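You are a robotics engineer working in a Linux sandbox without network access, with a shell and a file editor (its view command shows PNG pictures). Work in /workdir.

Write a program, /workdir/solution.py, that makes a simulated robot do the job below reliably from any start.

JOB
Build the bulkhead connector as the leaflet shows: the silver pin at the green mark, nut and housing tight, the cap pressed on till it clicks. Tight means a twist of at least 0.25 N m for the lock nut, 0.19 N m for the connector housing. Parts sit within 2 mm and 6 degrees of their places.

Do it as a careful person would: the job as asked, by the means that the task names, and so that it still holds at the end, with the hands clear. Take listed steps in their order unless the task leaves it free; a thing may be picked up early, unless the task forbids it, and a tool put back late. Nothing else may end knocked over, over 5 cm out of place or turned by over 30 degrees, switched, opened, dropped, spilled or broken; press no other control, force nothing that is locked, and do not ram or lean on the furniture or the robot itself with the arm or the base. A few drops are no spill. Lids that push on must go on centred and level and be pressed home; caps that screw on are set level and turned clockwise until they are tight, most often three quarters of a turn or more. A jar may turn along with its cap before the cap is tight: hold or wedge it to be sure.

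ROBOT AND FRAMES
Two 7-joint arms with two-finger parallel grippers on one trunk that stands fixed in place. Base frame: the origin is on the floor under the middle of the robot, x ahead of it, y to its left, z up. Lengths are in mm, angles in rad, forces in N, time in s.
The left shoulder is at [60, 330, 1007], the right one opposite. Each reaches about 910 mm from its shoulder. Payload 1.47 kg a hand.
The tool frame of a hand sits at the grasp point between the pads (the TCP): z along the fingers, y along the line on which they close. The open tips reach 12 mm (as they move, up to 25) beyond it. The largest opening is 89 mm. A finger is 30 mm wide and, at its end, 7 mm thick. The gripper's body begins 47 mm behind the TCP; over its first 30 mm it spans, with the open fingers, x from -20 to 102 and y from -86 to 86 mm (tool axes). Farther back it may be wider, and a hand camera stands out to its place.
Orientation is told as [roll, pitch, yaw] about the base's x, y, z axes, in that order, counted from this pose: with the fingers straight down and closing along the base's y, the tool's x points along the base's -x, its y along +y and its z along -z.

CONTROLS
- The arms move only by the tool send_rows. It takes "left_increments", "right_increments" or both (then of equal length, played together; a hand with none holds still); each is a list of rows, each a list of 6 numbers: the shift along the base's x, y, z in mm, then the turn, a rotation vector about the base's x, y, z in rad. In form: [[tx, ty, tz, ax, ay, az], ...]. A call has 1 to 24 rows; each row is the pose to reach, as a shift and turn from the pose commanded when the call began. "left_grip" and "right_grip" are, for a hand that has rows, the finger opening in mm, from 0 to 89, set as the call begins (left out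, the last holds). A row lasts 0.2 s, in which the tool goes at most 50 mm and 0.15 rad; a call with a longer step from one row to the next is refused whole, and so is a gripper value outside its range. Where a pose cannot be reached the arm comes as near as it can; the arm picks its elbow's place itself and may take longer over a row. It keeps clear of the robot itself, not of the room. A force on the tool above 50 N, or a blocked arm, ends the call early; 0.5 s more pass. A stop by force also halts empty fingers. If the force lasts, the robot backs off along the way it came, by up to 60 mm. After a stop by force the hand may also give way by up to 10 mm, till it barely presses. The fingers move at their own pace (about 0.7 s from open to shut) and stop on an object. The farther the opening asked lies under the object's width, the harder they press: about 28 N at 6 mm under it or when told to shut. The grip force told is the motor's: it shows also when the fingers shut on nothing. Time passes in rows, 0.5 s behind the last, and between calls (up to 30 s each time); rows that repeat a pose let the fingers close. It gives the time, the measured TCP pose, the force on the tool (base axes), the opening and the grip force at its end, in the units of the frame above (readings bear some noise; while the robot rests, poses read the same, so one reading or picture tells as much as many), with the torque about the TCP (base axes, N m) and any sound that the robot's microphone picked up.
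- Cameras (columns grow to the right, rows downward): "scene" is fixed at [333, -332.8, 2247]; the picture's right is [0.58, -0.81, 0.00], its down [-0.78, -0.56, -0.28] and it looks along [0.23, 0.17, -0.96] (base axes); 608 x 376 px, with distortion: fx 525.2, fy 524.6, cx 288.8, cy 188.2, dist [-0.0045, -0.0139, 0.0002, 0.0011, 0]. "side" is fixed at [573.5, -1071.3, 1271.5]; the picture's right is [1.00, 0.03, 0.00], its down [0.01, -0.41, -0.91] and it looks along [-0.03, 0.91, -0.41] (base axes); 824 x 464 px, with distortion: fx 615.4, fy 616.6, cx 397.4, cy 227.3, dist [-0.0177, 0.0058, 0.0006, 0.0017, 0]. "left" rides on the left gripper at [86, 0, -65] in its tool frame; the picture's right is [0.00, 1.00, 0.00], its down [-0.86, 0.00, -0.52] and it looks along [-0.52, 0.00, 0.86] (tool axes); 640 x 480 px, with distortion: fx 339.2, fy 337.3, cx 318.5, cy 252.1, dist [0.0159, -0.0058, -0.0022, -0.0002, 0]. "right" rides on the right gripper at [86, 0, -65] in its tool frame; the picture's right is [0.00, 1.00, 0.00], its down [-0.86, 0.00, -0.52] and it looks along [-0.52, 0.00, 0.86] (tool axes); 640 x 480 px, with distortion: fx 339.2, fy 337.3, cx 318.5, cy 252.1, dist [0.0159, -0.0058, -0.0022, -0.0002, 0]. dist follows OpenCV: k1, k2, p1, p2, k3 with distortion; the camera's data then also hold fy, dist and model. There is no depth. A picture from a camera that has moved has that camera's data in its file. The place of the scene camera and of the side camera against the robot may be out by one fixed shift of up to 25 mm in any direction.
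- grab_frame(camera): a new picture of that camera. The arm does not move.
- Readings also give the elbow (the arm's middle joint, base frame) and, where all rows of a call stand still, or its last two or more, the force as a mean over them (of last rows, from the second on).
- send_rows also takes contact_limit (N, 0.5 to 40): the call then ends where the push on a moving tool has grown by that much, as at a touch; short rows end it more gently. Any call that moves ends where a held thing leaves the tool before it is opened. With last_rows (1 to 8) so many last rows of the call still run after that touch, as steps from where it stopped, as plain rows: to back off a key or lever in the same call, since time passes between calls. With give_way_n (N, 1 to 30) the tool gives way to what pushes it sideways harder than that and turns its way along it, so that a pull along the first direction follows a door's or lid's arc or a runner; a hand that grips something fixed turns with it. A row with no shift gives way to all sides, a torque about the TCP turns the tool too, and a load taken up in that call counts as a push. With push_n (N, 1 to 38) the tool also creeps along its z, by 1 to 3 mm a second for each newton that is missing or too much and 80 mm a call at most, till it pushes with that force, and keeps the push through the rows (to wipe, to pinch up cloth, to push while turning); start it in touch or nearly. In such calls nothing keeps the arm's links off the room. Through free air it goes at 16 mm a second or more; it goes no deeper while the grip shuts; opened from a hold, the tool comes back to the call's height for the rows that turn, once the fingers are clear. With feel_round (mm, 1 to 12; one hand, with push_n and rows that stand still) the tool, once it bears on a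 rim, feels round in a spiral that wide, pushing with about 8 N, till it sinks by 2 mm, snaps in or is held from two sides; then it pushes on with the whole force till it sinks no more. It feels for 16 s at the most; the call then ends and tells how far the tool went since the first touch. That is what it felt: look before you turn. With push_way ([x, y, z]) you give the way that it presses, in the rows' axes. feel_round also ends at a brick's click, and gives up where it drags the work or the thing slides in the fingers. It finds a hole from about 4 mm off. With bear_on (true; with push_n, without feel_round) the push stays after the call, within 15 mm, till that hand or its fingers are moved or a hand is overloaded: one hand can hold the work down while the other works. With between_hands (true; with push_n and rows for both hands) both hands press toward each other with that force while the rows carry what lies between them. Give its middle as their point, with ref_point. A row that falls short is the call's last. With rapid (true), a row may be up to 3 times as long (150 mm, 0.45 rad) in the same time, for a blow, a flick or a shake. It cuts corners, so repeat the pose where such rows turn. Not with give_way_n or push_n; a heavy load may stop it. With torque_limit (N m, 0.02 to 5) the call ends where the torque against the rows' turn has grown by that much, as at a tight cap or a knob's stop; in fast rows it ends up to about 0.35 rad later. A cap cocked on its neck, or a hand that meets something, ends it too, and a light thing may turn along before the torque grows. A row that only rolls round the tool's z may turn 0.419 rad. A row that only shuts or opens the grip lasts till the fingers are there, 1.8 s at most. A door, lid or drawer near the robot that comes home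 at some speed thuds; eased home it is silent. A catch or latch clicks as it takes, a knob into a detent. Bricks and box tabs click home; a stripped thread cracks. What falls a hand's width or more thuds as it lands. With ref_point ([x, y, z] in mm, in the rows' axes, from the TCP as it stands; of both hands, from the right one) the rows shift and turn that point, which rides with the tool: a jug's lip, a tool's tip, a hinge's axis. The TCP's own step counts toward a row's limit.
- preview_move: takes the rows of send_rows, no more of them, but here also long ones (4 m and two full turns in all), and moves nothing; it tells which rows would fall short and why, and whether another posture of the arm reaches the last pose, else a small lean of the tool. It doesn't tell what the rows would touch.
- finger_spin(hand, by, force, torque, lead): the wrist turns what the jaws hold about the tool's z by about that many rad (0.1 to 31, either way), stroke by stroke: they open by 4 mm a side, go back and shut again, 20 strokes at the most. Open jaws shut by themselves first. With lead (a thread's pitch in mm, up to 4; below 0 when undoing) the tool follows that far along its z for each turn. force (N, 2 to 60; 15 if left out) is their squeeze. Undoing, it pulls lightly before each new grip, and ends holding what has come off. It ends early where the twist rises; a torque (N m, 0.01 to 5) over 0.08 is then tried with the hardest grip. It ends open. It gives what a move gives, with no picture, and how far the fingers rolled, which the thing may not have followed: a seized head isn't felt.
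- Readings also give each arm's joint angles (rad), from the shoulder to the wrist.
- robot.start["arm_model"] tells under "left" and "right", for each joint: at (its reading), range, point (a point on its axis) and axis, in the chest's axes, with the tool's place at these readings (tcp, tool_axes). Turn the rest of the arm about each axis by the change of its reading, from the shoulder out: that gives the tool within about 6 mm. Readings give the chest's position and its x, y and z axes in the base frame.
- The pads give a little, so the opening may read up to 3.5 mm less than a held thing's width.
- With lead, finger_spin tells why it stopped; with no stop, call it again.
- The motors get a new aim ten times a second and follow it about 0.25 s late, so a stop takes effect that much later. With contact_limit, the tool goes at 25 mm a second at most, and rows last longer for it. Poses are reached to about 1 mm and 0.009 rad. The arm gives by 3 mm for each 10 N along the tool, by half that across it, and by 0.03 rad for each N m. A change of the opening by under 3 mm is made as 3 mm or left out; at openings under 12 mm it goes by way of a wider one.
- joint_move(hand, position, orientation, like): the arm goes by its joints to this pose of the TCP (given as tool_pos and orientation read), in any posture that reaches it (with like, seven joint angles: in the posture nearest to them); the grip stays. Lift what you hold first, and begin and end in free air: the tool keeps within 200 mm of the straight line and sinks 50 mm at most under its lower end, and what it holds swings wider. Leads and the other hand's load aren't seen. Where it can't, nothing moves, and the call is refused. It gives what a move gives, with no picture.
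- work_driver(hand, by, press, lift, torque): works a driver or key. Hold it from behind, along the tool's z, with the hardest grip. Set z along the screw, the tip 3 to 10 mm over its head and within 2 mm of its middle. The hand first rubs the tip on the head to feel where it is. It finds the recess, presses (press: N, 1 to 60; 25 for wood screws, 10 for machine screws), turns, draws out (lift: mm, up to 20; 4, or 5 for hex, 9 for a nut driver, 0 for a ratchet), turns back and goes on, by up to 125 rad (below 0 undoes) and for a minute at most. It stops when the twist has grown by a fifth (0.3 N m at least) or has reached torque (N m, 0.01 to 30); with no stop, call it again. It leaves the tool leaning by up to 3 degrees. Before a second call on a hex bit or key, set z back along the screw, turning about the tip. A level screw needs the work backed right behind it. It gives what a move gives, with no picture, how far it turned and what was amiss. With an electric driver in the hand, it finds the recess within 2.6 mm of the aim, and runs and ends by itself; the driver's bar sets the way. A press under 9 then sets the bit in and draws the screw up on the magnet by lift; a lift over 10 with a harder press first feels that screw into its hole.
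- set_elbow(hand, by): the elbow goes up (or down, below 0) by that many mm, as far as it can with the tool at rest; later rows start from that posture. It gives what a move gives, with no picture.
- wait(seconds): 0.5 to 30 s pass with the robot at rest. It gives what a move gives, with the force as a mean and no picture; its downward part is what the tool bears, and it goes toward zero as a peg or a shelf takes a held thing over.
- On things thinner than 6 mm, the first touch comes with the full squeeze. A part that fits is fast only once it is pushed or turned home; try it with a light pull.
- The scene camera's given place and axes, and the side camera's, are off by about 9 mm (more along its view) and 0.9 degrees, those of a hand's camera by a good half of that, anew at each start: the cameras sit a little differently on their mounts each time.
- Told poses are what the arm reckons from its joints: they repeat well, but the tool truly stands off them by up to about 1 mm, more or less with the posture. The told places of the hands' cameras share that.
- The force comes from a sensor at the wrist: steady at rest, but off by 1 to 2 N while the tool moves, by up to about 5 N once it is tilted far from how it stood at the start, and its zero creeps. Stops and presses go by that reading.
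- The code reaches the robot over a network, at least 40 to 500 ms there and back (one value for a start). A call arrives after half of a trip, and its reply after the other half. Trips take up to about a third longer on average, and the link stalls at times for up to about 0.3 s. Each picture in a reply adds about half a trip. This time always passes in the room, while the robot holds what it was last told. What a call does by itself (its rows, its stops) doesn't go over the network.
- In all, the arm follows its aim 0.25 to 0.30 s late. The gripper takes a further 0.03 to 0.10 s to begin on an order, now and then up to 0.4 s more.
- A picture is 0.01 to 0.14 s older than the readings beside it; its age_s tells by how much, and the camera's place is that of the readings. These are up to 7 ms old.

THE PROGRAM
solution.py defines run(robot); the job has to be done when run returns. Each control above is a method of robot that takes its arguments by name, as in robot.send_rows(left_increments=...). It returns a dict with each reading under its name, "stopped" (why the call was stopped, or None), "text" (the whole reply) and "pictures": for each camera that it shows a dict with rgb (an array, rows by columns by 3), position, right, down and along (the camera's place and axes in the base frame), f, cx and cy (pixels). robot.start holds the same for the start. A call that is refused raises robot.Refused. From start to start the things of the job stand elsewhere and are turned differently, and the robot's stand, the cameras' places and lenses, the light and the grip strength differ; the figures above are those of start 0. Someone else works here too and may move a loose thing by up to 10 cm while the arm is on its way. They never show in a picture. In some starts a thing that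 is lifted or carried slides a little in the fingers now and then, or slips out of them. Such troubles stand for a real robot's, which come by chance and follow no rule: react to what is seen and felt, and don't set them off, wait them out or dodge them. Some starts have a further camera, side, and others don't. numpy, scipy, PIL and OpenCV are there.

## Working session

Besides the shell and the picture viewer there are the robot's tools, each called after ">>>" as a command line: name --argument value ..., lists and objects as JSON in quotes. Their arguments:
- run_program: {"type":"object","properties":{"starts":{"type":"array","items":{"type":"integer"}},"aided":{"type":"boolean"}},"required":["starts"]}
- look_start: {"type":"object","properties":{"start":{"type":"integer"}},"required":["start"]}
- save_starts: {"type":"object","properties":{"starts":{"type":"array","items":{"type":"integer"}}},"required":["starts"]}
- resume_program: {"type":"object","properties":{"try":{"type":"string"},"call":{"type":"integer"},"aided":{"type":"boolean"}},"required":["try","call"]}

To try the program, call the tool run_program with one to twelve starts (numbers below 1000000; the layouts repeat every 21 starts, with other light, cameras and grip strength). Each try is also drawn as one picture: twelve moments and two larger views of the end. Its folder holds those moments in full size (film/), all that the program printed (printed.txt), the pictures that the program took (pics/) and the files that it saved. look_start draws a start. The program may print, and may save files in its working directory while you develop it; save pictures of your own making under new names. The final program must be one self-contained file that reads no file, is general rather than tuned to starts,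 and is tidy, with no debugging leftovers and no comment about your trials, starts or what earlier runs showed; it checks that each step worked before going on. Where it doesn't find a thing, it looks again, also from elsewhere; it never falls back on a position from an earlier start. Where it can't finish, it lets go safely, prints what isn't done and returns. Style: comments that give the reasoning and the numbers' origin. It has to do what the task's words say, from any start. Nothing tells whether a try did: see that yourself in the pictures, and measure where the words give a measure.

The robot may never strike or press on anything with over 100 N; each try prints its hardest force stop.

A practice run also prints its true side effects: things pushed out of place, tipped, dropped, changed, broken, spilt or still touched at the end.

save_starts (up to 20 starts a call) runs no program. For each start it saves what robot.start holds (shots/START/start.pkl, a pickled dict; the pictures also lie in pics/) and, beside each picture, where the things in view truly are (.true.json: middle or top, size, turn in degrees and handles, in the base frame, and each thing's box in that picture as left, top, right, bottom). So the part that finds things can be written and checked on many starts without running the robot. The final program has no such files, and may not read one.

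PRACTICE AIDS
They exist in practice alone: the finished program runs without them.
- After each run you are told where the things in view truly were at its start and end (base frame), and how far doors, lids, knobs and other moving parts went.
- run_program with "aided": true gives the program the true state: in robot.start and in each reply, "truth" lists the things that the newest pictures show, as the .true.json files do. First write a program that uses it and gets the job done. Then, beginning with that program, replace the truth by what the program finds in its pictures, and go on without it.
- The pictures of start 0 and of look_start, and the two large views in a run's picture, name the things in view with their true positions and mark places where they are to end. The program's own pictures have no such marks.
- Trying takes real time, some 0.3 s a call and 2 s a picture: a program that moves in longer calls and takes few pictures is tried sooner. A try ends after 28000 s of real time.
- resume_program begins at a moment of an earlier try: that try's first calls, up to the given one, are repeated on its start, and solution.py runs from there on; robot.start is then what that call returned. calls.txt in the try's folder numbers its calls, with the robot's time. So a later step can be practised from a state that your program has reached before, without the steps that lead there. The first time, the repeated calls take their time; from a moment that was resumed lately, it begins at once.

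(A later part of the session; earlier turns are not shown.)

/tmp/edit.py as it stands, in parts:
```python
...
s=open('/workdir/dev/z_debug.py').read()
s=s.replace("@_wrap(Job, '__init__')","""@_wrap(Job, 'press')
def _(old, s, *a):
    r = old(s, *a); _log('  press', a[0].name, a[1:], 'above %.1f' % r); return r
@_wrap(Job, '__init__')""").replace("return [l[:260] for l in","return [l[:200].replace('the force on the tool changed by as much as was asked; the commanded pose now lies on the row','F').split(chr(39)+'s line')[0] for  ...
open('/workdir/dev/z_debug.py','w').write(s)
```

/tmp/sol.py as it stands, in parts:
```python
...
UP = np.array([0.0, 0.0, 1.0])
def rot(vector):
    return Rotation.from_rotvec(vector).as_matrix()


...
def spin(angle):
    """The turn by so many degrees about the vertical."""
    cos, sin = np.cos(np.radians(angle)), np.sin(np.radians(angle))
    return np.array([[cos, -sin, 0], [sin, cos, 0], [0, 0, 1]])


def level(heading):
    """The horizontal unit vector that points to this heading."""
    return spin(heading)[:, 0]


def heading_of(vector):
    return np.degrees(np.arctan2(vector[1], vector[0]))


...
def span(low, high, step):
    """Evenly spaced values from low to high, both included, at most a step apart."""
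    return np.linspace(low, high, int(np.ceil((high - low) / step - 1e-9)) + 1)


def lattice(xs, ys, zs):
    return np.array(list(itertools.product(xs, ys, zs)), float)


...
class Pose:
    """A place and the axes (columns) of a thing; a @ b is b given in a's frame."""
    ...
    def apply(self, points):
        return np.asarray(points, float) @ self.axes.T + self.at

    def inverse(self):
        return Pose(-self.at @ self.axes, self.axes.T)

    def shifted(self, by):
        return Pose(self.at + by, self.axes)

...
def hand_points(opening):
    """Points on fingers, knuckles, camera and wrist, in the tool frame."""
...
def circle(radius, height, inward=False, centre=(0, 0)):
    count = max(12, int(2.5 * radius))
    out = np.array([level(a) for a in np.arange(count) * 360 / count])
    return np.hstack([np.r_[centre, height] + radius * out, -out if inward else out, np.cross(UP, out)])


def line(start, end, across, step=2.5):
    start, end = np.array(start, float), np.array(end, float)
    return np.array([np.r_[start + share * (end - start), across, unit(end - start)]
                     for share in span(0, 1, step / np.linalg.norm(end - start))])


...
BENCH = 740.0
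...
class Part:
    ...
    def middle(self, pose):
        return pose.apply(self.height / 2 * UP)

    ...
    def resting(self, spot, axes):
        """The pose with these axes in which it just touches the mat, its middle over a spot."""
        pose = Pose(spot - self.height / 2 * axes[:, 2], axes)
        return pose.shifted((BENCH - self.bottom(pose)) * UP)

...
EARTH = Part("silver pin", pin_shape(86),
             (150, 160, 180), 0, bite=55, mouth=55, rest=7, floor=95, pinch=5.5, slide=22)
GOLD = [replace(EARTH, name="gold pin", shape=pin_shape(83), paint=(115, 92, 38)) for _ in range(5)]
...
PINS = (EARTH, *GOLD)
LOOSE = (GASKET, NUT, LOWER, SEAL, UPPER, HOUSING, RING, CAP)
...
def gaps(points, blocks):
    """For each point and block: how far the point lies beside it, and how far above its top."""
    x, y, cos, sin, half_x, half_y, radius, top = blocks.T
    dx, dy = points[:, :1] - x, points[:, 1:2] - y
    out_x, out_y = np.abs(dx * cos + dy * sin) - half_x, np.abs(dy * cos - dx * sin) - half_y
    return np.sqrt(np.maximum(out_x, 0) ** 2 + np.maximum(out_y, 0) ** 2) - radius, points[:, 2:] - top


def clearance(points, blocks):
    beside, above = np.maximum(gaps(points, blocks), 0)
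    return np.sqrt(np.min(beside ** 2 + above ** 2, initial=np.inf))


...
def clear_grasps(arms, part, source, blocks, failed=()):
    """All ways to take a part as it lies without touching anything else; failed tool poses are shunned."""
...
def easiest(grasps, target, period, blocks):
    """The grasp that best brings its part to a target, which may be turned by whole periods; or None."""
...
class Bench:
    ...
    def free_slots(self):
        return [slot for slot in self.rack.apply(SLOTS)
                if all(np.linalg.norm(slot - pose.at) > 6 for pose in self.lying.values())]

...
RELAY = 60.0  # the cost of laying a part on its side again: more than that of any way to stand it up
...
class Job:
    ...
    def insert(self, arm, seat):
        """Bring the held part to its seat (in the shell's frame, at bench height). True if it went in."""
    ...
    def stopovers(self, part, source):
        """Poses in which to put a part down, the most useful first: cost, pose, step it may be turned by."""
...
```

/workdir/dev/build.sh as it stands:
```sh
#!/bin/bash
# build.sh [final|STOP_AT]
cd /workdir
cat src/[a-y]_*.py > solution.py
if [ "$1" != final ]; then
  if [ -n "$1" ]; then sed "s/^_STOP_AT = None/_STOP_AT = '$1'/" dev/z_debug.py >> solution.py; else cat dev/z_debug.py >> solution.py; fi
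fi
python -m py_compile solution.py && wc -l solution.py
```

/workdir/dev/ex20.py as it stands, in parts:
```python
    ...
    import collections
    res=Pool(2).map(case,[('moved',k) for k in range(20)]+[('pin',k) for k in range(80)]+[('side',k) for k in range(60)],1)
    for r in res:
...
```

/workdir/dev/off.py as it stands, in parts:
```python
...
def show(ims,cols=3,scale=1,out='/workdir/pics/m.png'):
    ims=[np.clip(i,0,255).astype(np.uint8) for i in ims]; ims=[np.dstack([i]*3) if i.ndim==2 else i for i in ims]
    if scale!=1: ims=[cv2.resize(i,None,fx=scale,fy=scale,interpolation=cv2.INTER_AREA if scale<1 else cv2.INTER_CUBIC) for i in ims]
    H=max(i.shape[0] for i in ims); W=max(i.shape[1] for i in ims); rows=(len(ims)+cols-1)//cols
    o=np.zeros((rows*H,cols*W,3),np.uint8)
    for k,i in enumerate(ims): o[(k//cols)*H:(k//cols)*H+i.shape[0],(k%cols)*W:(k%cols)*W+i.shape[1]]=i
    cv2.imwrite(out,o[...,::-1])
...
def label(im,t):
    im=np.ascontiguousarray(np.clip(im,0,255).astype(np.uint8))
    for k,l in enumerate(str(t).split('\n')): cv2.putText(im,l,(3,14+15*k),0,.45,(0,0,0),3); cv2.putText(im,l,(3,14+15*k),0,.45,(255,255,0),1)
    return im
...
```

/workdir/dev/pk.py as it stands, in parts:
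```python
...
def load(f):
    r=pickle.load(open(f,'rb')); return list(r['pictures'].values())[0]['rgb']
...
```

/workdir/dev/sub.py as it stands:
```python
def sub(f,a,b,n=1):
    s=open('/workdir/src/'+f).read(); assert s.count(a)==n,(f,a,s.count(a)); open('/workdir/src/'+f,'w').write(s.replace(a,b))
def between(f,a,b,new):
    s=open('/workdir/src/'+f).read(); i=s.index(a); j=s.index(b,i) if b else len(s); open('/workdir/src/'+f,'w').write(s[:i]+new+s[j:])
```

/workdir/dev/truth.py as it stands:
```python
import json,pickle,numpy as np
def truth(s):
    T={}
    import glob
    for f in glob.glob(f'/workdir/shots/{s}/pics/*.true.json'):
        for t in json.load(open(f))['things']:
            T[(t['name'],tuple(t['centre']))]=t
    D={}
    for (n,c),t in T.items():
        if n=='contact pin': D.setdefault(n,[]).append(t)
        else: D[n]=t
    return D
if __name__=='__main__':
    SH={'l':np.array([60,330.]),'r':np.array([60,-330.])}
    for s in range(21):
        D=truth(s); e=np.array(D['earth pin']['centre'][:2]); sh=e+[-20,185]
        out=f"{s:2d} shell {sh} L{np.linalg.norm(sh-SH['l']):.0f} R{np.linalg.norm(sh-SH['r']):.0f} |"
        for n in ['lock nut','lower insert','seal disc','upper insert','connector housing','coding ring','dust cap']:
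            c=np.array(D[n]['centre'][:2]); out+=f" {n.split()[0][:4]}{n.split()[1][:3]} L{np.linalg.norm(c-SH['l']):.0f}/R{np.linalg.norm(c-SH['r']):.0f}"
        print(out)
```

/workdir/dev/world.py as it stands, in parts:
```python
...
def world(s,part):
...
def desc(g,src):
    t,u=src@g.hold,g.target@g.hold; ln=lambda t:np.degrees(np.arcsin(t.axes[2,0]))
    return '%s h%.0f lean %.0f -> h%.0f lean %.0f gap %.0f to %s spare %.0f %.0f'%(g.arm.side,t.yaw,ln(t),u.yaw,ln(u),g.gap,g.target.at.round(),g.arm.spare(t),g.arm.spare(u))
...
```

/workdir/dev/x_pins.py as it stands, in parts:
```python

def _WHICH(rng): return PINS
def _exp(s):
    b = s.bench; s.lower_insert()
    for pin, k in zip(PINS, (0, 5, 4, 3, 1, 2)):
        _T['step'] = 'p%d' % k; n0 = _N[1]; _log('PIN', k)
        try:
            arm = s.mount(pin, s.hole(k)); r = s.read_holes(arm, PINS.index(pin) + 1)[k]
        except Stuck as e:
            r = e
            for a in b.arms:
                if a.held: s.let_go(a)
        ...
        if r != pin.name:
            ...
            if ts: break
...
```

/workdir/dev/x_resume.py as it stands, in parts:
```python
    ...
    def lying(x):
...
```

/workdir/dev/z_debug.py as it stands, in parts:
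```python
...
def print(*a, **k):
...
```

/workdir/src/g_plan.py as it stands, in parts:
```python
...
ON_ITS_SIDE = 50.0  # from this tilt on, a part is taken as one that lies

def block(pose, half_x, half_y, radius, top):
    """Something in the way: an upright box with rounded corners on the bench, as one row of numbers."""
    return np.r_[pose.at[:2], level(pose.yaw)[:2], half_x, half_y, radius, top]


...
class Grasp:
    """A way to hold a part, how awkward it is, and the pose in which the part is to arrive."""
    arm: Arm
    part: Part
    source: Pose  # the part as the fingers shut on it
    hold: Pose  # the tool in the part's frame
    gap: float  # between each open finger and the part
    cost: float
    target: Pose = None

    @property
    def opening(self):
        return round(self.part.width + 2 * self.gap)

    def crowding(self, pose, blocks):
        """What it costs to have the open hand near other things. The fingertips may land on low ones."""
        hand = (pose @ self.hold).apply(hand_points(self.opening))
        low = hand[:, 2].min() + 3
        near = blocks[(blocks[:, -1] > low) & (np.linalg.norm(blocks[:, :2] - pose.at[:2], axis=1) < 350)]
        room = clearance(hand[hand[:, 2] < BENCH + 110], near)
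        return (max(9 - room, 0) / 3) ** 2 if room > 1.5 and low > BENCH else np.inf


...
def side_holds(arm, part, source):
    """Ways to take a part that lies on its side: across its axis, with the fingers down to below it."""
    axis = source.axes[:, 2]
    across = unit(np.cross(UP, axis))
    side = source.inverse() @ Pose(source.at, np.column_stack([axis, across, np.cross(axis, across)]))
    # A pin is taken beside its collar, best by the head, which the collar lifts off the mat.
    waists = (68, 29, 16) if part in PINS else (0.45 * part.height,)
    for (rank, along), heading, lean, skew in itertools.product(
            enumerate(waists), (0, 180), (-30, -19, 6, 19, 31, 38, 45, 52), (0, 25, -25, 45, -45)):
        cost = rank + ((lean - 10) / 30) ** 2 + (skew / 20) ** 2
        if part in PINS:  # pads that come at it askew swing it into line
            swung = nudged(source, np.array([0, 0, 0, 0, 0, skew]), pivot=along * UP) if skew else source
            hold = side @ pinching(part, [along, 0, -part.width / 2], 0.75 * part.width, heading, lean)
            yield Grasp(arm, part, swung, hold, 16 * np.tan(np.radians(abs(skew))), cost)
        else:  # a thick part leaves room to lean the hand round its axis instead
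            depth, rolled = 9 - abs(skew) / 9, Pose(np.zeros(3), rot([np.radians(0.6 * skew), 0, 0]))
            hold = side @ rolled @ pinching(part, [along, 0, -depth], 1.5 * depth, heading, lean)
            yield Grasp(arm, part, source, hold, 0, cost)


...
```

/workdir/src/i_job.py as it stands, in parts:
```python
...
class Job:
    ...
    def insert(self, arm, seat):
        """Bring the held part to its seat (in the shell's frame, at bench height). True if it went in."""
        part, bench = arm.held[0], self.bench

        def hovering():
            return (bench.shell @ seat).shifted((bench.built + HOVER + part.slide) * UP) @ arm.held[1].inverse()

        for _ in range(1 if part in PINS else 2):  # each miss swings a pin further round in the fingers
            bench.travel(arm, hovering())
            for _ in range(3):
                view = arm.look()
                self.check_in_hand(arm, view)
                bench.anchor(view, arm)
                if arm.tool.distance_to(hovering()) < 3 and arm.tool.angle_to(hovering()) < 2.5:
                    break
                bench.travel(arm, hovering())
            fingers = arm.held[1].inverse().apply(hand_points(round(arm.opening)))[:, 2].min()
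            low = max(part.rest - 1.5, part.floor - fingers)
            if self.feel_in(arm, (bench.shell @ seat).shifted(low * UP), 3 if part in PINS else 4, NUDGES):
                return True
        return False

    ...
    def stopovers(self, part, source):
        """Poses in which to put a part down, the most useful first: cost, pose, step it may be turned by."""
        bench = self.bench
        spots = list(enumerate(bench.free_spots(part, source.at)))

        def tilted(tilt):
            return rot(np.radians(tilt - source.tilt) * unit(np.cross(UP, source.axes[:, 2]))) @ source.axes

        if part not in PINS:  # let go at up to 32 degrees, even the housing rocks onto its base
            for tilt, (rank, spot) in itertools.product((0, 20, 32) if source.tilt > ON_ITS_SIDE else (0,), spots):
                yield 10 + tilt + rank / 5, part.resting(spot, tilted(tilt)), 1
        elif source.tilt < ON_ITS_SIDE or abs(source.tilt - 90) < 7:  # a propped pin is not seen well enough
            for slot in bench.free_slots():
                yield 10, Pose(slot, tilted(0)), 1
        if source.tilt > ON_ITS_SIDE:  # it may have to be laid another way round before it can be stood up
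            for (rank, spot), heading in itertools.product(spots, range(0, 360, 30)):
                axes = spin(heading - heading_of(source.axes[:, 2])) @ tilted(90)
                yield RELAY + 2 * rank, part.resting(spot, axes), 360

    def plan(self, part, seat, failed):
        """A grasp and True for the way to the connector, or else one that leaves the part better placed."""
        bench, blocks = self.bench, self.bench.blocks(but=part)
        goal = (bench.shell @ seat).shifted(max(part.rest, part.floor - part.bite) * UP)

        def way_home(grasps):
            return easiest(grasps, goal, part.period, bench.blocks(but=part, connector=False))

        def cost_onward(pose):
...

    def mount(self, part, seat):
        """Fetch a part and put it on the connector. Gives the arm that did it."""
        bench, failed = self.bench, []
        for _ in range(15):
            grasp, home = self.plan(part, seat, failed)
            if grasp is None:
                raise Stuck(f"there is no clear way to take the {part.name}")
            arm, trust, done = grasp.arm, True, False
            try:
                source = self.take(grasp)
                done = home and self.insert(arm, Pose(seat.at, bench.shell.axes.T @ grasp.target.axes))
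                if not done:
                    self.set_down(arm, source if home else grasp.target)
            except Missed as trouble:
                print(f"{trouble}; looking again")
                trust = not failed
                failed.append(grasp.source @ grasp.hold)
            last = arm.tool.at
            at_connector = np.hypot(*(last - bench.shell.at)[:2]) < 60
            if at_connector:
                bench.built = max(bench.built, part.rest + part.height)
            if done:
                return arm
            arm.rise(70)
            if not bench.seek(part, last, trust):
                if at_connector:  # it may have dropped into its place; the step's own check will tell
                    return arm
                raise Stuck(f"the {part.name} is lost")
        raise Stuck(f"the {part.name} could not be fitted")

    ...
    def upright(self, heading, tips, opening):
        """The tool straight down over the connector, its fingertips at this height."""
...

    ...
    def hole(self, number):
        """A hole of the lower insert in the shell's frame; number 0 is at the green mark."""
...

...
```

```bash
cd /workdir; cat > dev/ex24.py <<'EOF'
import sys; sys.path.insert(0,'/workdir/dev')
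from world import *
def restore(run,n):
    fs=sorted(glob.glob(f'/workdir/runs/{run}/v*.pkl')); d=pickle.load(open(fs[n-1],'rb')); job=Job(Rob); b=job.bench
    for k,v in d['bench'].items(): setattr(b,k,Pose(*v))
    b.built=d['built']; job.core=Pose(*d['core']); b.stand=Pose(*d['stand']); gold=list(GOLD)
    for nm,at,ax in d['lying']: b.lying[gold.pop() if nm=='gold pin' else next(p for p in LOOSE+PINS if p.name==nm)]=Pose(at,ax)
    return job,b
if __name__=='__main__':
    job,b=restore('045_start113',82); p=EARTH; b.fallen.add(p); print(b.lying[p].at,b.free_slots(),b.rack.at,b.rack.yaw)
    blocks=b.blocks(but=p)
    for cost,pose,period in job.stopovers(p,b.lying[p]):
        if cost!=RELAY: continue
        onward=clear_grasps(b.arms,p,pose,blocks); handy=[g for g in onward if g.source is pose and g.cost<7]
        stands=[s for s in job.stopovers(p,pose) if s[0]<RELAY]
        w=easiest(handy,stands[0][1],1,blocks); w2=easiest(onward,stands[0][1],1,blocks)
        print(round(heading_of(pose.axes[:,2])),len(onward),len(handy),len(stands),w and desc(w,pose),w2 and (w2.cost,desc(w2,pose)))
EOF
python dev/ex24.py
```

```text
[ 622.16 -298.58  747.73] [array([ 685.02, -185.35,  744.  ])] [ 665.02 -185.31  740.  ] -0.11012596521886306
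0 76 18 1 None None
30 98 4 1 None None
60 148 17 1 None None
90 190 56 1 None None
120 212 62 1 None None
150 150 18 1 None None
-180 74 18 1 None None
-150 92 4 1 None None
-120 140 14 1 None None
-90 176 54 1 None None
-60 214 60 1 None None
-30 150 17 1 None None
```

```bash
cd /workdir; grep -hA22 -E " take .*(h89 lean 52|h-91 lean 36)" runs/04[345]*/log.txt | cut -c1-200
```

```text
 take silver pin right h-91 lean 36 -> h-93 lean -52 gap 7 [ 580.2 -314.9  743.3] yaw 179.3 tilt 87.5 to [ 684.8 -134.5  744. ] cost 9.4 spare 150 109
    r lower t317 n16 [ 581.5 -242.6  769.2] e [ 0.2  0.3 -0.1] h-91 F [ 1.8 -1.2 -0.9] Mz -0.14 w 19.5 0.2 
    r take t318 n2 [ 581.6 -242.6  769.1] e [0.1 0.  0.9] h-91 F [ 1.6 -0.7  1.6] Mz -0.15 w 19.5 0.2 
    r grip t319 n1 [ 581.  -242.4  768.8] e [-0.6  0.2 -0.3] h-91 F [ 0.6 -0.9  1.8] Mz -0.15 w 5.7 22.3 
  set_down [ 684.8 -134.5  744. ] yaw -177.8 tilt 0.0
    r lower t336 n24 [ 684.2 -156.1  830. ] e [0.6 0.8 3.5] h-92 F [-1.4  0.9  5.1] Mz -0.12 w 5.7 22.0 
    r grip t337 n1 [ 683.2 -156.2  826.9] e [-1.  -0.1 -3.1] h-92 F [-1.1  0.5  1.7] Mz -0.13 w 15.9 0.0 
  look v040_p0_look_at call 152
  SEEK silver pin trust True True fallen False [ 684.7 -134.   744. ] yaw 0.0 tilt 0.0 axis h0 err [-0.3  1.  -0.5] dyaw 0.0 truetilt 0 cpu 0
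 take silver pin right h-15 lean 19 -> h-0 lean 19 gap 7 [ 684.7 -134.   744. ] yaw 0.0 tilt 0.0 to [663.6  36.9 780. ] cost 1.1 spare 138 84
  look v041_p0_take call 154
  resight [ 684.3 -134.2  744.2] yaw 0.0 tilt 0.0 [0.77] err [-0.7  0.8 -0.3] dyaw 0.0 truetilt 0
    r lower t357 n15 [ 677.8 -132.1  828.3] e [0.1 0.3 1. ] h-15 F [ 0.2  0.1 -0.2] Mz 0.0 w 19.5 0.1 
    r grip t358 n1 [ 677.7 -132.   828.3] e [-0.1  0.1  0. ] h-15 F [ 0.6  0.4 -0.4] Mz -0.01 w 6.0 21.7 
  look v042_p0_insert call 160
  inhand silver pin moved [0. 0. 0.] [0. 0. 0.] [0.71, 0.77] | before err [-0.9 -0.4 -0.4] dyaw 0.0 truetilt 1 | after err [-0.9 -0.4 -0.4] dyaw 0.0 truetilt 1
  anchor [664.5  50.8 740. ] yaw 0.0 tilt 0.0 | shell [-0.5 -0.2  0. ] yaw -0.3 tilt 0.0 [([665.0, 50.0], -90.0)] [1.0, 0.97]
    r lower t374 n34 [656.6  38.6 862.6] e [ 0.3  0.2 -0.6] h-0 F [ 0.7  0.3 -0.6] Mz -0.01 w 6.0 21.3 
    r grip t376 n1 [656.7  38.5 863.5] e [ 0.1 -0.1  0.9] h-0 F [ 0.3  0.3 -0.5] Mz -0.01 w 15.9 0.1 
  look v043_p0_look_at call 167
  anchor [664.1  50.8 740. ] yaw 0.1 tilt 0.0 | shell [-0.5 -0.2  0. ] yaw -0.3 tilt 0.0 [([665.0, 50.0], -90.0)] [1.0, 0.35]
  holes ['silver pin', None, None, None, None, None]
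X 0 silver pin calls 101 view 43
--
 take silver pin right h89 lean 52 -> h83 lean -38 gap 7 [ 680.1 -336.3  744.7] yaw 177.9 tilt 89.5 to [ 684.9 -234.8  744. ] cost 15.3 spare 41 21
    r lower t322 n16 [ 679.6 -414.9  767.1] e [0.5 0.4 0.5] h89 F [-0.6 -0.7  3.3] Mz -0.03 w 20.9 0.2 
    r take t323 n2 [ 679.6 -415.   767.1] e [ 0.  -0.1  1. ] h89 F [-1.6 -0.5  5.3] Mz -0.04 w 20.9 0.2 
    r grip t324 n1 [ 679.9 -415.4  766.9] e [ 0.3 -0.4 -0.2] h89 F [-0.6 -1.6  5.9] Mz 0.02 w 5.9 15.0 
  set_down [ 684.9 -234.8  744. ] yaw 101.9 tilt 0.0
    r lower t343 n24 [ 687.5 -214.   832.3] e [-0.2 -0.5 -0. ] h84 F [0.  0.1 0.6] Mz -0.01 w 5.9 15.3 
    r grip t344 n1 [ 687.6 -214.   832.2] e [ 0.1  0.  -0.1] h84 F [0.3 0.1 0.8] Mz -0.03 w 14.7 0.0 
  look v038_p0_look_at call 142
  SEEK silver pin trust True True fallen False [ 684.9 -234.8  744. ] yaw 0.0 tilt 0.0 axis h0 err [-0.1  0.2 -0.5] dyaw 0.0 truetilt 0 cpu 0
 take silver pin right h-15 lean 19 -> h2 lean 19 gap 7 [ 684.9 -234.8  744. ] yaw 0.0 tilt 0.0 to [665.1 -63.  780. ] cost 0.7 spare 167 136
  look v039_p0_take call 144
  resight [ 684.8 -234.8  744.6] yaw 0.0 tilt 0.0 [0.77] err [-0.2  0.2  0.1] dyaw 0.0 truetilt 0
    r lower t361 n15 [ 678.2 -232.9  827.8] e [0.  0.1 0. ] h-15 F [0.6 0.2 0.5] Mz -0.01 w 20.5 0.1 
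    r grip t362 n1 [ 678.2 -232.8  828. ] e [0.  0.1 0.2] h-15 F [ 0.4 -0.1  0.6] Mz 0.01 w 5.9 23.7 
  look v040_p0_insert call 150
  inhand silver pin moved [0. 0. 0.] [0. 0. 0.] [0.73, 0.77] | before err [-0.2  0.3 -0.3] dyaw 0.0 truetilt 0 | after err [-0.2  0.3 -0.3] dyaw 0.0 truetilt 0
  anchor [665.1 -49.7 740. ] yaw 0.1 tilt 0.0 | shell [ 0.  -0.3  0. ] yaw -0.1 tilt 0.0 [([665.0, -50.0], -90.0)] [1.0, 1.0]
    r lower t379 n33 [658.7 -63.1 862.7] e [ 0.2  0.1 -0.5] h2 F [ 0.4 -0.5  0.1] Mz 0.02 w 5.9 23.8 
    r grip t380 n1 [658.4 -63.  864. ] e [-0.3  0.1  1.3] h2 F [ 0.5 -0.5  0.1] Mz 0.03 w 16.1 0.0 
  look v041_p0_look_at call 157
  anchor [664.7 -49.7 740. ] yaw 0.1 tilt 0.0 | shell [ 0.  -0.5  0. ] yaw -0.2 tilt 0.0 [([665.0, -50.0], -90.0)] [1.0, 0.6]
  holes ['silver pin', None, None, None, None, None]
X 0 silver pin calls 104 view 41
```

```bash
cd /workdir; python - <<'EOF'
import sys; sys.path.insert(0,'dev')
from sub import *
sub('g_plan.py','waists = (68, 29, 16)','waists = (74, 29, 16)')
sub('g_plan.py','''    def crowding(self, pose, blocks):''','''    @property
    def lowest(self):
        """How far the hand stays above the part's underside once that stands upright."""
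        return self.hold.apply(hand_points(round(self.part.width)))[:, 2].min()

    def crowding(self, pose, blocks):''')
sub('i_job.py','''        elif source.tilt < ON_ITS_SIDE or abs(source.tilt - 90) < 7:  # a propped pin is not seen well enough
''','''        elif source.tilt < ON_ITS_SIDE or lies_flat(source):
''')
sub('g_plan.py','''def block(pose, half_x''','''def lies_flat(pose):
    """The tilt of a propped part is not seen well enough to aim its far end at a hole."""
    return abs(pose.tilt - 90) < 7


def block(pose, half_x''')
between('i_job.py','''    def plan(self, part, seat, failed):''','''    def mount(self''','''    def way_home(self, grasps, part, seat):
        """The best of these grasps for putting a part on the connector, or None."""
        if part in PINS:  # the pin must be well in its hole before the fingers come down to the others
            grasps = [grasp for grasp in grasps if grasp.lowest > part.floor - part.mouth + 8]
        goal = (self.bench.shell @ seat).shifted(max(part.rest, part.floor - part.bite) * UP)
        return easiest(grasps, goal, part.period, self.bench.blocks(but=part, connector=False))

    def cost_onward(self, part, pose, seat):
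        """What it will cost to go on from a stopover."""
        bench, blocks = self.bench, self.bench.blocks(but=part)
        if pose.tilt < ON_ITS_SIDE and part in bench.fallen:
            return 0
        grasps = clear_grasps(bench.arms, part, pose, blocks)
        if pose.tilt < ON_ITS_SIDE:
            home = self.way_home(grasps, part, seat)
            return min(home.cost if home else np.inf, 15 + grasps[0].cost if grasps else np.inf)
        handy = [grasp for grasp in grasps if grasp.source is pose and grasp.cost < 7]
        stands = itertools.takewhile(lambda stop: stop[0] < RELAY, self.stopovers(part, pose))
        way = next(filter(None, (easiest(handy, stand, 1, blocks) for _, stand, _ in stands)), None)
        if way is None and part in PINS:
            way = self.way_home(handy, part, seat)
        return way.cost if way else 100  # laid in the open, it can at least be taken again

    def plan(self, part, seat, failed):
        """A grasp and True for the way to the connector, or else one that leaves the part better placed."""
        bench, source, blocks = self.bench, self.bench.lying[part], self.bench.blocks(but=part)
        grasps, fallen = clear_grasps(bench.arms, part, source, blocks, failed), part in bench.fallen
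        best = direct = self.way_home(grasps, part, seat) if not fallen or part in PINS and lies_flat(source) else None
        least = best.cost + 20 * fallen if best else np.inf  # a fallen pin is better stood in the rack first
        for cost, pose, period in self.stopovers(part, source):
            grasp = easiest(grasps, pose, period, blocks) if cost < least else None
            if grasp and cost + grasp.cost < least:
                cost += grasp.cost + self.cost_onward(part, grasp.target, seat)
                if cost < least:
                    best, least = grasp, cost
        return best, best is direct

''')
sub('i_job.py','''            fingers = arm.held[1].inverse().apply(hand_points(round(arm.opening)))[:, 2].min()
''','''            fingers = arm.held[1].inverse().apply(hand_points(round(arm.opening)))[:, 2].min()
''')
EOF
sed -i "s/\[('moved',k) for k in range(20)\]+//; s/+\[('side',k) for k in range(60)\]//" dev/ex20.py; time python dev/ex20.py
```

```text
pin 4 15 gold pin [738. -25. 744.] 46 3 ['NONE'] 0
pin 11 2 silver pin [ 736. -118.  744.] -116 13 ['t90', 't0', 'home'] 26
pin 17 15 gold pin [693. 138. 744.] 148 3 ['NONE'] 0
pin 22 16 gold pin [ 616. -150.  744.] -94 6 ['NONE'] 0
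pin 25 10 silver pin [ 658. -349.  744.] -20 32 ['t90', 't0', 'home'] 31
pin 30 2 gold pin [ 636. -105.  744.] 25 7 ['NONE'] 0
pin 44 14 silver pin [ 653. -111.  744.] -171 1 ['NONE'] 0
pin 50 16 gold pin [ 702. -106.  744.] 143 8 ['NONE'] 0
pin 54 6 gold pin [787.  62. 744.] -75 9 ['NONE'] 0
pin 59 16 gold pin [758. -33. 744.] -32 7 ['NONE'] 0
pin 63 9 gold pin [806. -68. 744.] -152 12 ['NONE'] 0
pin 65 3 silver pin [ 737. -168.  744.] -74 20 ['t90', 'home'] 16
pin 70 13 gold pin [ 694. -131.  744.] -7 3 ['NONE'] 0
pin 72 20 gold pin [ 721. -241.  744.] 111 7 ['NONE'] 0
pin 75 13 gold pin [ 668. -154.  744.] -179 10 ['NONE'] 0
Counter({('pin', ('t0', 'home')): 36, ('pin', ('t90', 't0', 'home')): 31, ('pin', ('NONE',)): 12, ('pin', ('t90', 'home')): 1})
real	2m15.297s
user	4m13.267s
sys	0m10.852s
```

```bash
cd /workdir; cat > dev/ex25.py <<'EOF'
import sys; sys.path.insert(0,'/workdir/dev')
from world import *
def setup(k):
    rng=np.random.default_rng(k); s=int(rng.integers(21)); p=PINS[rng.integers(6)]
    job,seat=world(s,p); b=job.bench; old=b.lying[p]
    for _ in range(500):
        spot=old.at+rng.uniform()*(b.shell.at-old.at)+rng.normal(size=3)*50
        pose=p.resting(spot,rot(np.radians(88)*level(rng.uniform(0,360)))@spin(rng.uniform(0,360)))
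        if clearance(pose.apply(p.skin),b.blocks(but=p))>0 and pose.apply(p.cloud)[:,0].min()>515: break
    b.lying[p]=pose; b.fallen.add(p); return job,p,seat
def pic(job,p,txt):
    b=job.bench; c=p.middle(b.lying[p]); g=lattice(span(150,-150,1) if 0 else -span(-150,150,1),-span(-150,150,1),[0])+[c[0],c[1],BENCH]
    be,ab=gaps(g,b.blocks(but=p)); h=np.max(-ab,axis=1,where=be<0,initial=-20).reshape(301,301); im=np.dstack([50+2*h]*3).clip(0,255).astype(np.uint8)
    f=lambda q:(int(150-(q[1]-c[1])),int(150-(q[0]-c[0])))
    cv2.line(im,f(b.lying[p].at),f(b.lying[p].apply(83*UP)),(255,200,0),5); cv2.circle(im,f(b.lying[p].apply(83*UP)),5,(255,0,0),-1)
    return label(im,txt)
if __name__=='__main__':
    ims=[]
    for k in (4,17,22,30,44,50,54,59,63,70,72,75):
        job,p,seat=setup(k); b=job.bench
        ims.append(pic(job,p,f'{k} {p.middle(b.lying[p]).round()} n={len(clear_grasps(b.arms,p,b.lying[p],b.blocks(but=p)))}'))
    show(ims,4)
EOF
python dev/ex25.py
```

```text
(no output)
```

View /workdir/pics/m.png

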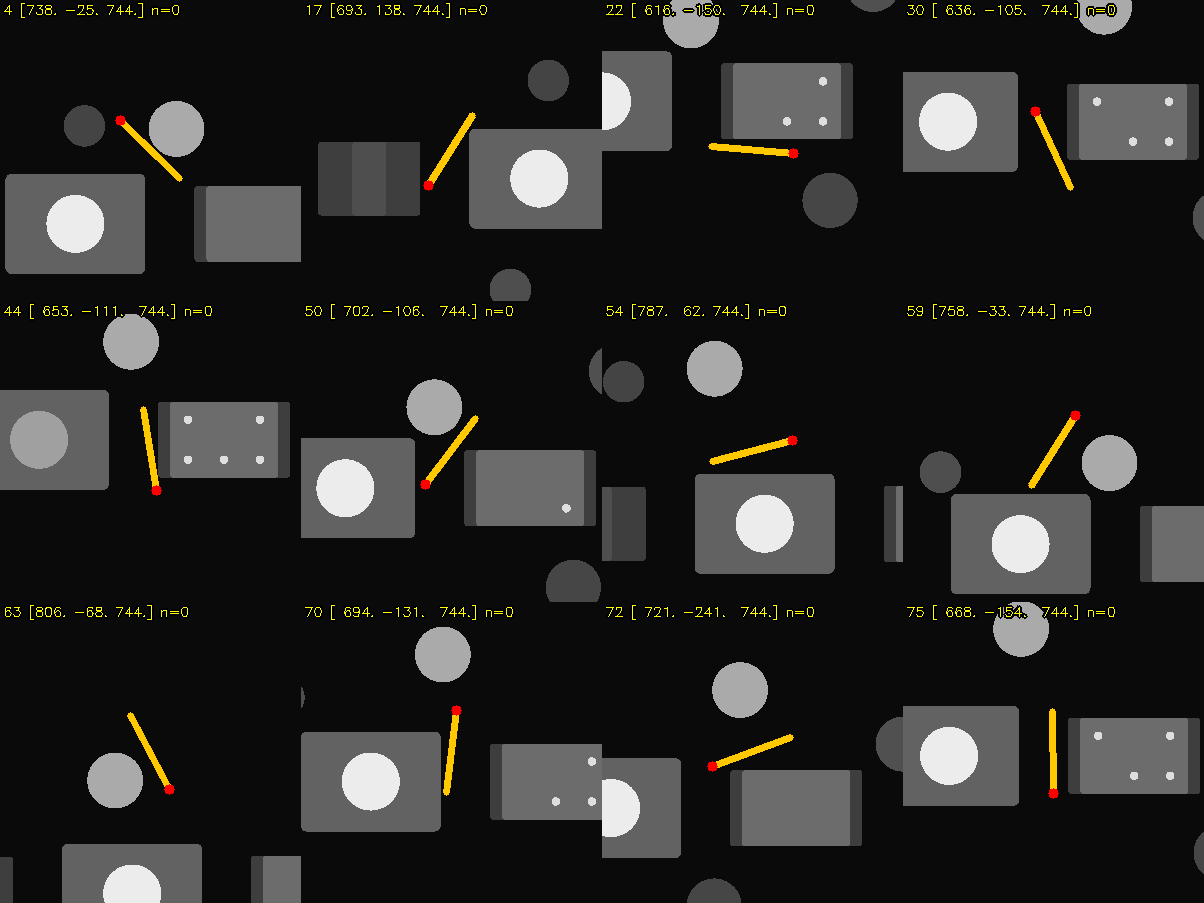

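```bash
cd /workdir; dev/build.sh; cat dev/x_slip.py dev/x_pins.py >> solution.py
```

```text
1815 solution.py
```

>>> run_program --starts '[113,114,117,118]' --aided true

```text
start 113: the program ran to its end; ended at 776 s after 348 calls; force stops 0; side effects: none; picture: runs/046_start113/film.png
truly, at the start (base frame, mm): flange gasket middle [665.0, 170.0, 756.0], turned -90.0 degrees; lower insert middle [560.0, 345.0, 755.0], turned -98.0 degrees; earth pin middle [685.0, -185.0, 787.0], turned -90.0 degrees; contact pin middle [685.0, -221.0, 785.0], turned -90.0 degrees; contact pin middle [645.0, -149.0, 785.0], turned -90.0 degrees; contact pin middle [645.0, -185.0, 785.0], turned -90.0 degrees; contact pin middle [645.0, -221.0, 785.0], turned -90.0 degrees; contact pin middle [685.0, -149.0, 785.0], turned -90.0 degrees; seal disc middle [564.0, 90.0, 744.0], turned -178.0 degrees; upper insert middle [840.0, 25.0, 747.0], turned 83.0 degrees; coding ring middle [577.0, -81.0, 745.0], turned -98.0 degrees; lock nut middle [706.0, 313.0, 745.0], turned -79.0 degrees; connector housing middle [821.0, -57.0, 770.0], turned 112.0 degrees; dust cap middle [668.0, -361.0, 747.0], turned 81.0 degrees; connector shell middle [665.0, 0.0, 763.0], turned -90.0 degrees
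truly, at the end (base frame, mm): flange gasket middle [665.0, 170.0, 756.0], turned -90.0 degrees; lower insert middle [666.0, 1.0, 779.0], turned -92.0 degrees; earth pin middle [665.0, -11.0, 790.0], turned -2.0 degrees; contact pin middle [685.0, -222.0, 786.0], turned -90.0 degrees; contact pin middle [654.0, -5.0, 788.0], turned -153.0 degrees; contact pin middle [645.0, -185.0, 785.0], turned -90.0 degrees; contact pin middle [645.0, -221.0, 785.0], turned -90.0 degrees; contact pin middle [706.0, -55.0, 764.0], turned -95.0 degrees; seal disc middle [564.0, 90.0, 744.0], turned -178.0 degrees; upper insert middle [840.0, 25.0, 747.0], turned 83.0 degrees; coding ring middle [577.0, -81.0, 745.0], turned -98.0 degrees; lock nut middle [706.0, 313.0, 745.0], turned -79.0 degrees; connector housing middle [823.0, -54.0, 770.0], turned 115.0 degrees; dust cap middle [668.0, -361.0, 747.0], turned 81.0 degrees
FORCED silver pin 0.2; looking again
the fingers did not close on the silver pin; looking again
the fingers did not close on the silver pin; looking again
FORCED gold pin 0.3; looking again
FORCED gold pin 0.7; looking again
Stopped: done. Not done: gasket, lock nut, lower insert, pins, seal disc, upper insert, housing, coding ring, cap.

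start 114: the program ran to its end; ended at 774 s after 327 calls; force stops 0; side effects: none; picture: runs/046_start114/film.png
truly, at the start (base frame, mm): flange gasket middle [665.0, 120.0, 756.0], turned -90.0 degrees; lower insert middle [547.0, -38.0, 755.0], turned -102.0 degrees; earth pin middle [685.0, -235.0, 787.0], turned -90.0 degrees; contact pin middle [685.0, -271.0, 785.0], turned -90.0 degrees; contact pin middle [645.0, -199.0, 785.0], turned -90.0 degrees; contact pin middle [645.0, -235.0, 785.0], turned -90.0 degrees; contact pin middle [645.0, -271.0, 785.0], turned -90.0 degrees; contact pin middle [685.0, -199.0, 785.0], turned -90.0 degrees; seal disc middle [562.0, 160.0, 744.0], turned -62.0 degrees; upper insert middle [789.0, 218.0, 747.0], turned 157.0 degrees; coding ring middle [556.0, -199.0, 745.0], turned -160.0 degrees; lock nut middle [705.0, 276.0, 745.0], turned 142.0 degrees; connector housing middle [778.0, -33.0, 770.0], turned -164.0 degrees; dust cap middle [762.0, -362.0, 747.0], turned -84.0 degrees; connector shell middle [665.0, -50.0, 763.0], turned -90.0 degrees
truly, at the end (base frame, mm): flange gasket middle [665.0, 120.0, 756.0], turned -90.0 degrees; lower insert middle [666.0, -50.0, 779.0], turned -89.0 degrees; earth pin middle [665.0, -62.0, 790.0], turned 1.0 degrees; contact pin middle [685.0, -271.0, 785.0], turned -90.0 degrees; contact pin middle [654.0, -44.0, 788.0], turned 86.0 degrees; contact pin middle [700.0, -128.0, 744.0], turned -73.0 degrees; contact pin middle [645.0, -271.0, 785.0], turned -90.0 degrees; contact pin middle [654.0, -56.0, 788.0], turned 61.0 degrees; seal disc middle [562.0, 160.0, 744.0], turned -62.0 degrees; upper insert middle [789.0, 218.0, 747.0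], turned 157.0 degrees; coding ring middle [556.0, -199.0, 745.0], turned -160.0 degrees; lock nut middle [705.0, 276.0, 745.0], turned 142.0 degrees; connector housing middle [778.0, -33.0, 770.0], turned -164.0 degrees; dust cap middle [762.0, -362.0, 747.0], turned -84.0 degrees
FORCED silver pin 0.7; looking again
FORCED gold pin 0.8; looking again
FORCED gold pin 1.0; looking again
FORCED gold pin 0.5; looking again
Stopped: done. Not done: gasket, lock nut, lower insert, pins, seal disc, upper insert, housing, coding ring, cap.

start 117: the program ran to its end; ended at 263 s after 110 calls; force stops 0; side effects: none; picture: runs/046_start117/film.png
truly, at the start (base frame, mm): flange gasket middle [665.0, 170.0, 756.0], turned -90.0 degrees; lower insert middle [813.0, -228.0, 755.0], turned 54.0 degrees; earth pin middle [685.0, -185.0, 787.0], turned -90.0 degrees; contact pin middle [685.0, -221.0, 785.0], turned -90.0 degrees; contact pin middle [645.0, -149.0, 785.0], turned -90.0 degrees; contact pin middle [645.0, -185.0, 785.0], turned -90.0 degrees; contact pin middle [645.0, -221.0, 785.0], turned -90.0 degrees; contact pin middle [685.0, -149.0, 785.0], turned -90.0 degrees; seal disc middle [555.0, -52.0, 744.0], turned 155.0 degrees; upper insert middle [544.0, 123.0, 747.0], turned 76.0 degrees; coding ring middle [901.0, -323.0, 745.0], turned 43.0 degrees; lock nut middle [721.0, 285.0, 745.0], turned -73.0 degrees; connector housing middle [785.0, -65.0, 770.0], turned 95.0 degrees; dust cap middle [649.0, -303.0, 747.0], turned -103.0 degrees; connector shell middle [665.0, 0.0, 763.0], turned -90.0 degrees
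truly, at the end (base frame, mm): flange gasket middle [665.0, 170.0, 756.0], turned -90.0 degrees; lower insert middle [666.0, 0.0, 779.0], turned -90.0 degrees; earth pin middle [753.0, -47.0, 744.0], turned -13.0 degrees; contact pin middle [685.0, -221.0, 785.0], turned -90.0 degrees; contact pin middle [645.0, -149.0, 785.0], turned -90.0 degrees; contact pin middle [645.0, -185.0, 785.0], turned -90.0 degrees; contact pin middle [645.0, -221.0, 785.0], turned -90.0 degrees; contact pin middle [685.0, -149.0, 785.0], turned -90.0 degrees; seal disc middle [555.0, -52.0, 744.0], turned 155.0 degrees; upper insert middle [544.0, 123.0, 747.0], turned 76.0 degrees; coding ring middle [901.0, -323.0, 745.0], turned 43.0 degrees; lock nut middle [721.0, 285.0, 745.0], turned -73.0 degrees; connector housing middle [785.0, -66.0, 770.0], turned 95.0 degrees; dust cap middle [649.0, -303.0, 747.0], turned -103.0 degrees
FORCED silver pin 0.9; looking again
Stopped: done. Not done: gasket, lock nut, lower insert, pins, seal disc, upper insert, housing, coding ring, cap.

start 118: the program ran to its end; ended at 264 s after 117 calls; force stops 0; side effects: none; picture: runs/046_start118/film.png
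truly, at the start (base frame, mm): flange gasket middle [665.0, 120.0, 756.0], turned -90.0 degrees; lower insert middle [574.0, -208.0, 755.0], turned -1.0 degrees; earth pin middle [685.0, -235.0, 787.0], turned -90.0 degrees; contact pin middle [685.0, -271.0, 785.0], turned -90.0 degrees; contact pin middle [645.0, -199.0, 785.0], turned -90.0 degrees; contact pin middle [645.0, -235.0, 785.0], turned -90.0 degrees; contact pin middle [645.0, -271.0, 785.0], turned -90.0 degrees; contact pin middle [685.0, -199.0, 785.0], turned -90.0 degrees; seal disc middle [559.0, 171.0, 744.0], turned -79.0 degrees; upper insert middle [749.0, 37.0, 747.0], turned -140.0 degrees; coding ring middle [568.0, -322.0, 745.0], turned 90.0 degrees; lock nut middle [559.0, 50.0, 745.0], turned 175.0 degrees; connector housing middle [792.0, -122.0, 770.0], turned -119.0 degrees; dust cap middle [702.0, -409.0, 747.0], turned -138.0 degrees; connector shell middle [665.0, -50.0, 763.0], turned -90.0 degrees
truly, at the end (base frame, mm): flange gasket middle [665.0, 120.0, 756.0], turned -90.0 degrees; lower insert middle [666.0, -50.0, 779.0], turned -92.0 degrees; earth pin middle [665.0, -63.0, 790.0], turned -98.0 degrees; contact pin middle [685.0, -271.0, 785.0], turned -90.0 degrees; contact pin middle [753.0, -115.0, 744.0], turned 131.0 degrees; contact pin middle [645.0, -235.0, 785.0], turned -90.0 degrees; contact pin middle [645.0, -271.0, 785.0], turned -90.0 degrees; contact pin middle [685.0, -199.0, 785.0], turned -90.0 degrees; seal disc middle [559.0, 171.0, 744.0], turned -79.0 degrees; upper insert middle [749.0, 37.0, 747.0], turned -140.0 degrees; coding ring middle [568.0, -322.0, 745.0], turned 90.0 degrees; lock nut middle [559.0, 50.0, 745.0], turned 175.0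 degrees; connector housing middle [792.0, -122.0, 770.0], turned -119.0 degrees; dust cap middle [702.0, -409.0, 747.0], turned -138.0 degrees
FORCED silver pin 1.0; looking again
FORCED gold pin 0.8; looking again
Stopped: done. Not done: gasket, lock nut, lower insert, pins, seal disc, upper insert, housing, coding ring, cap.
```

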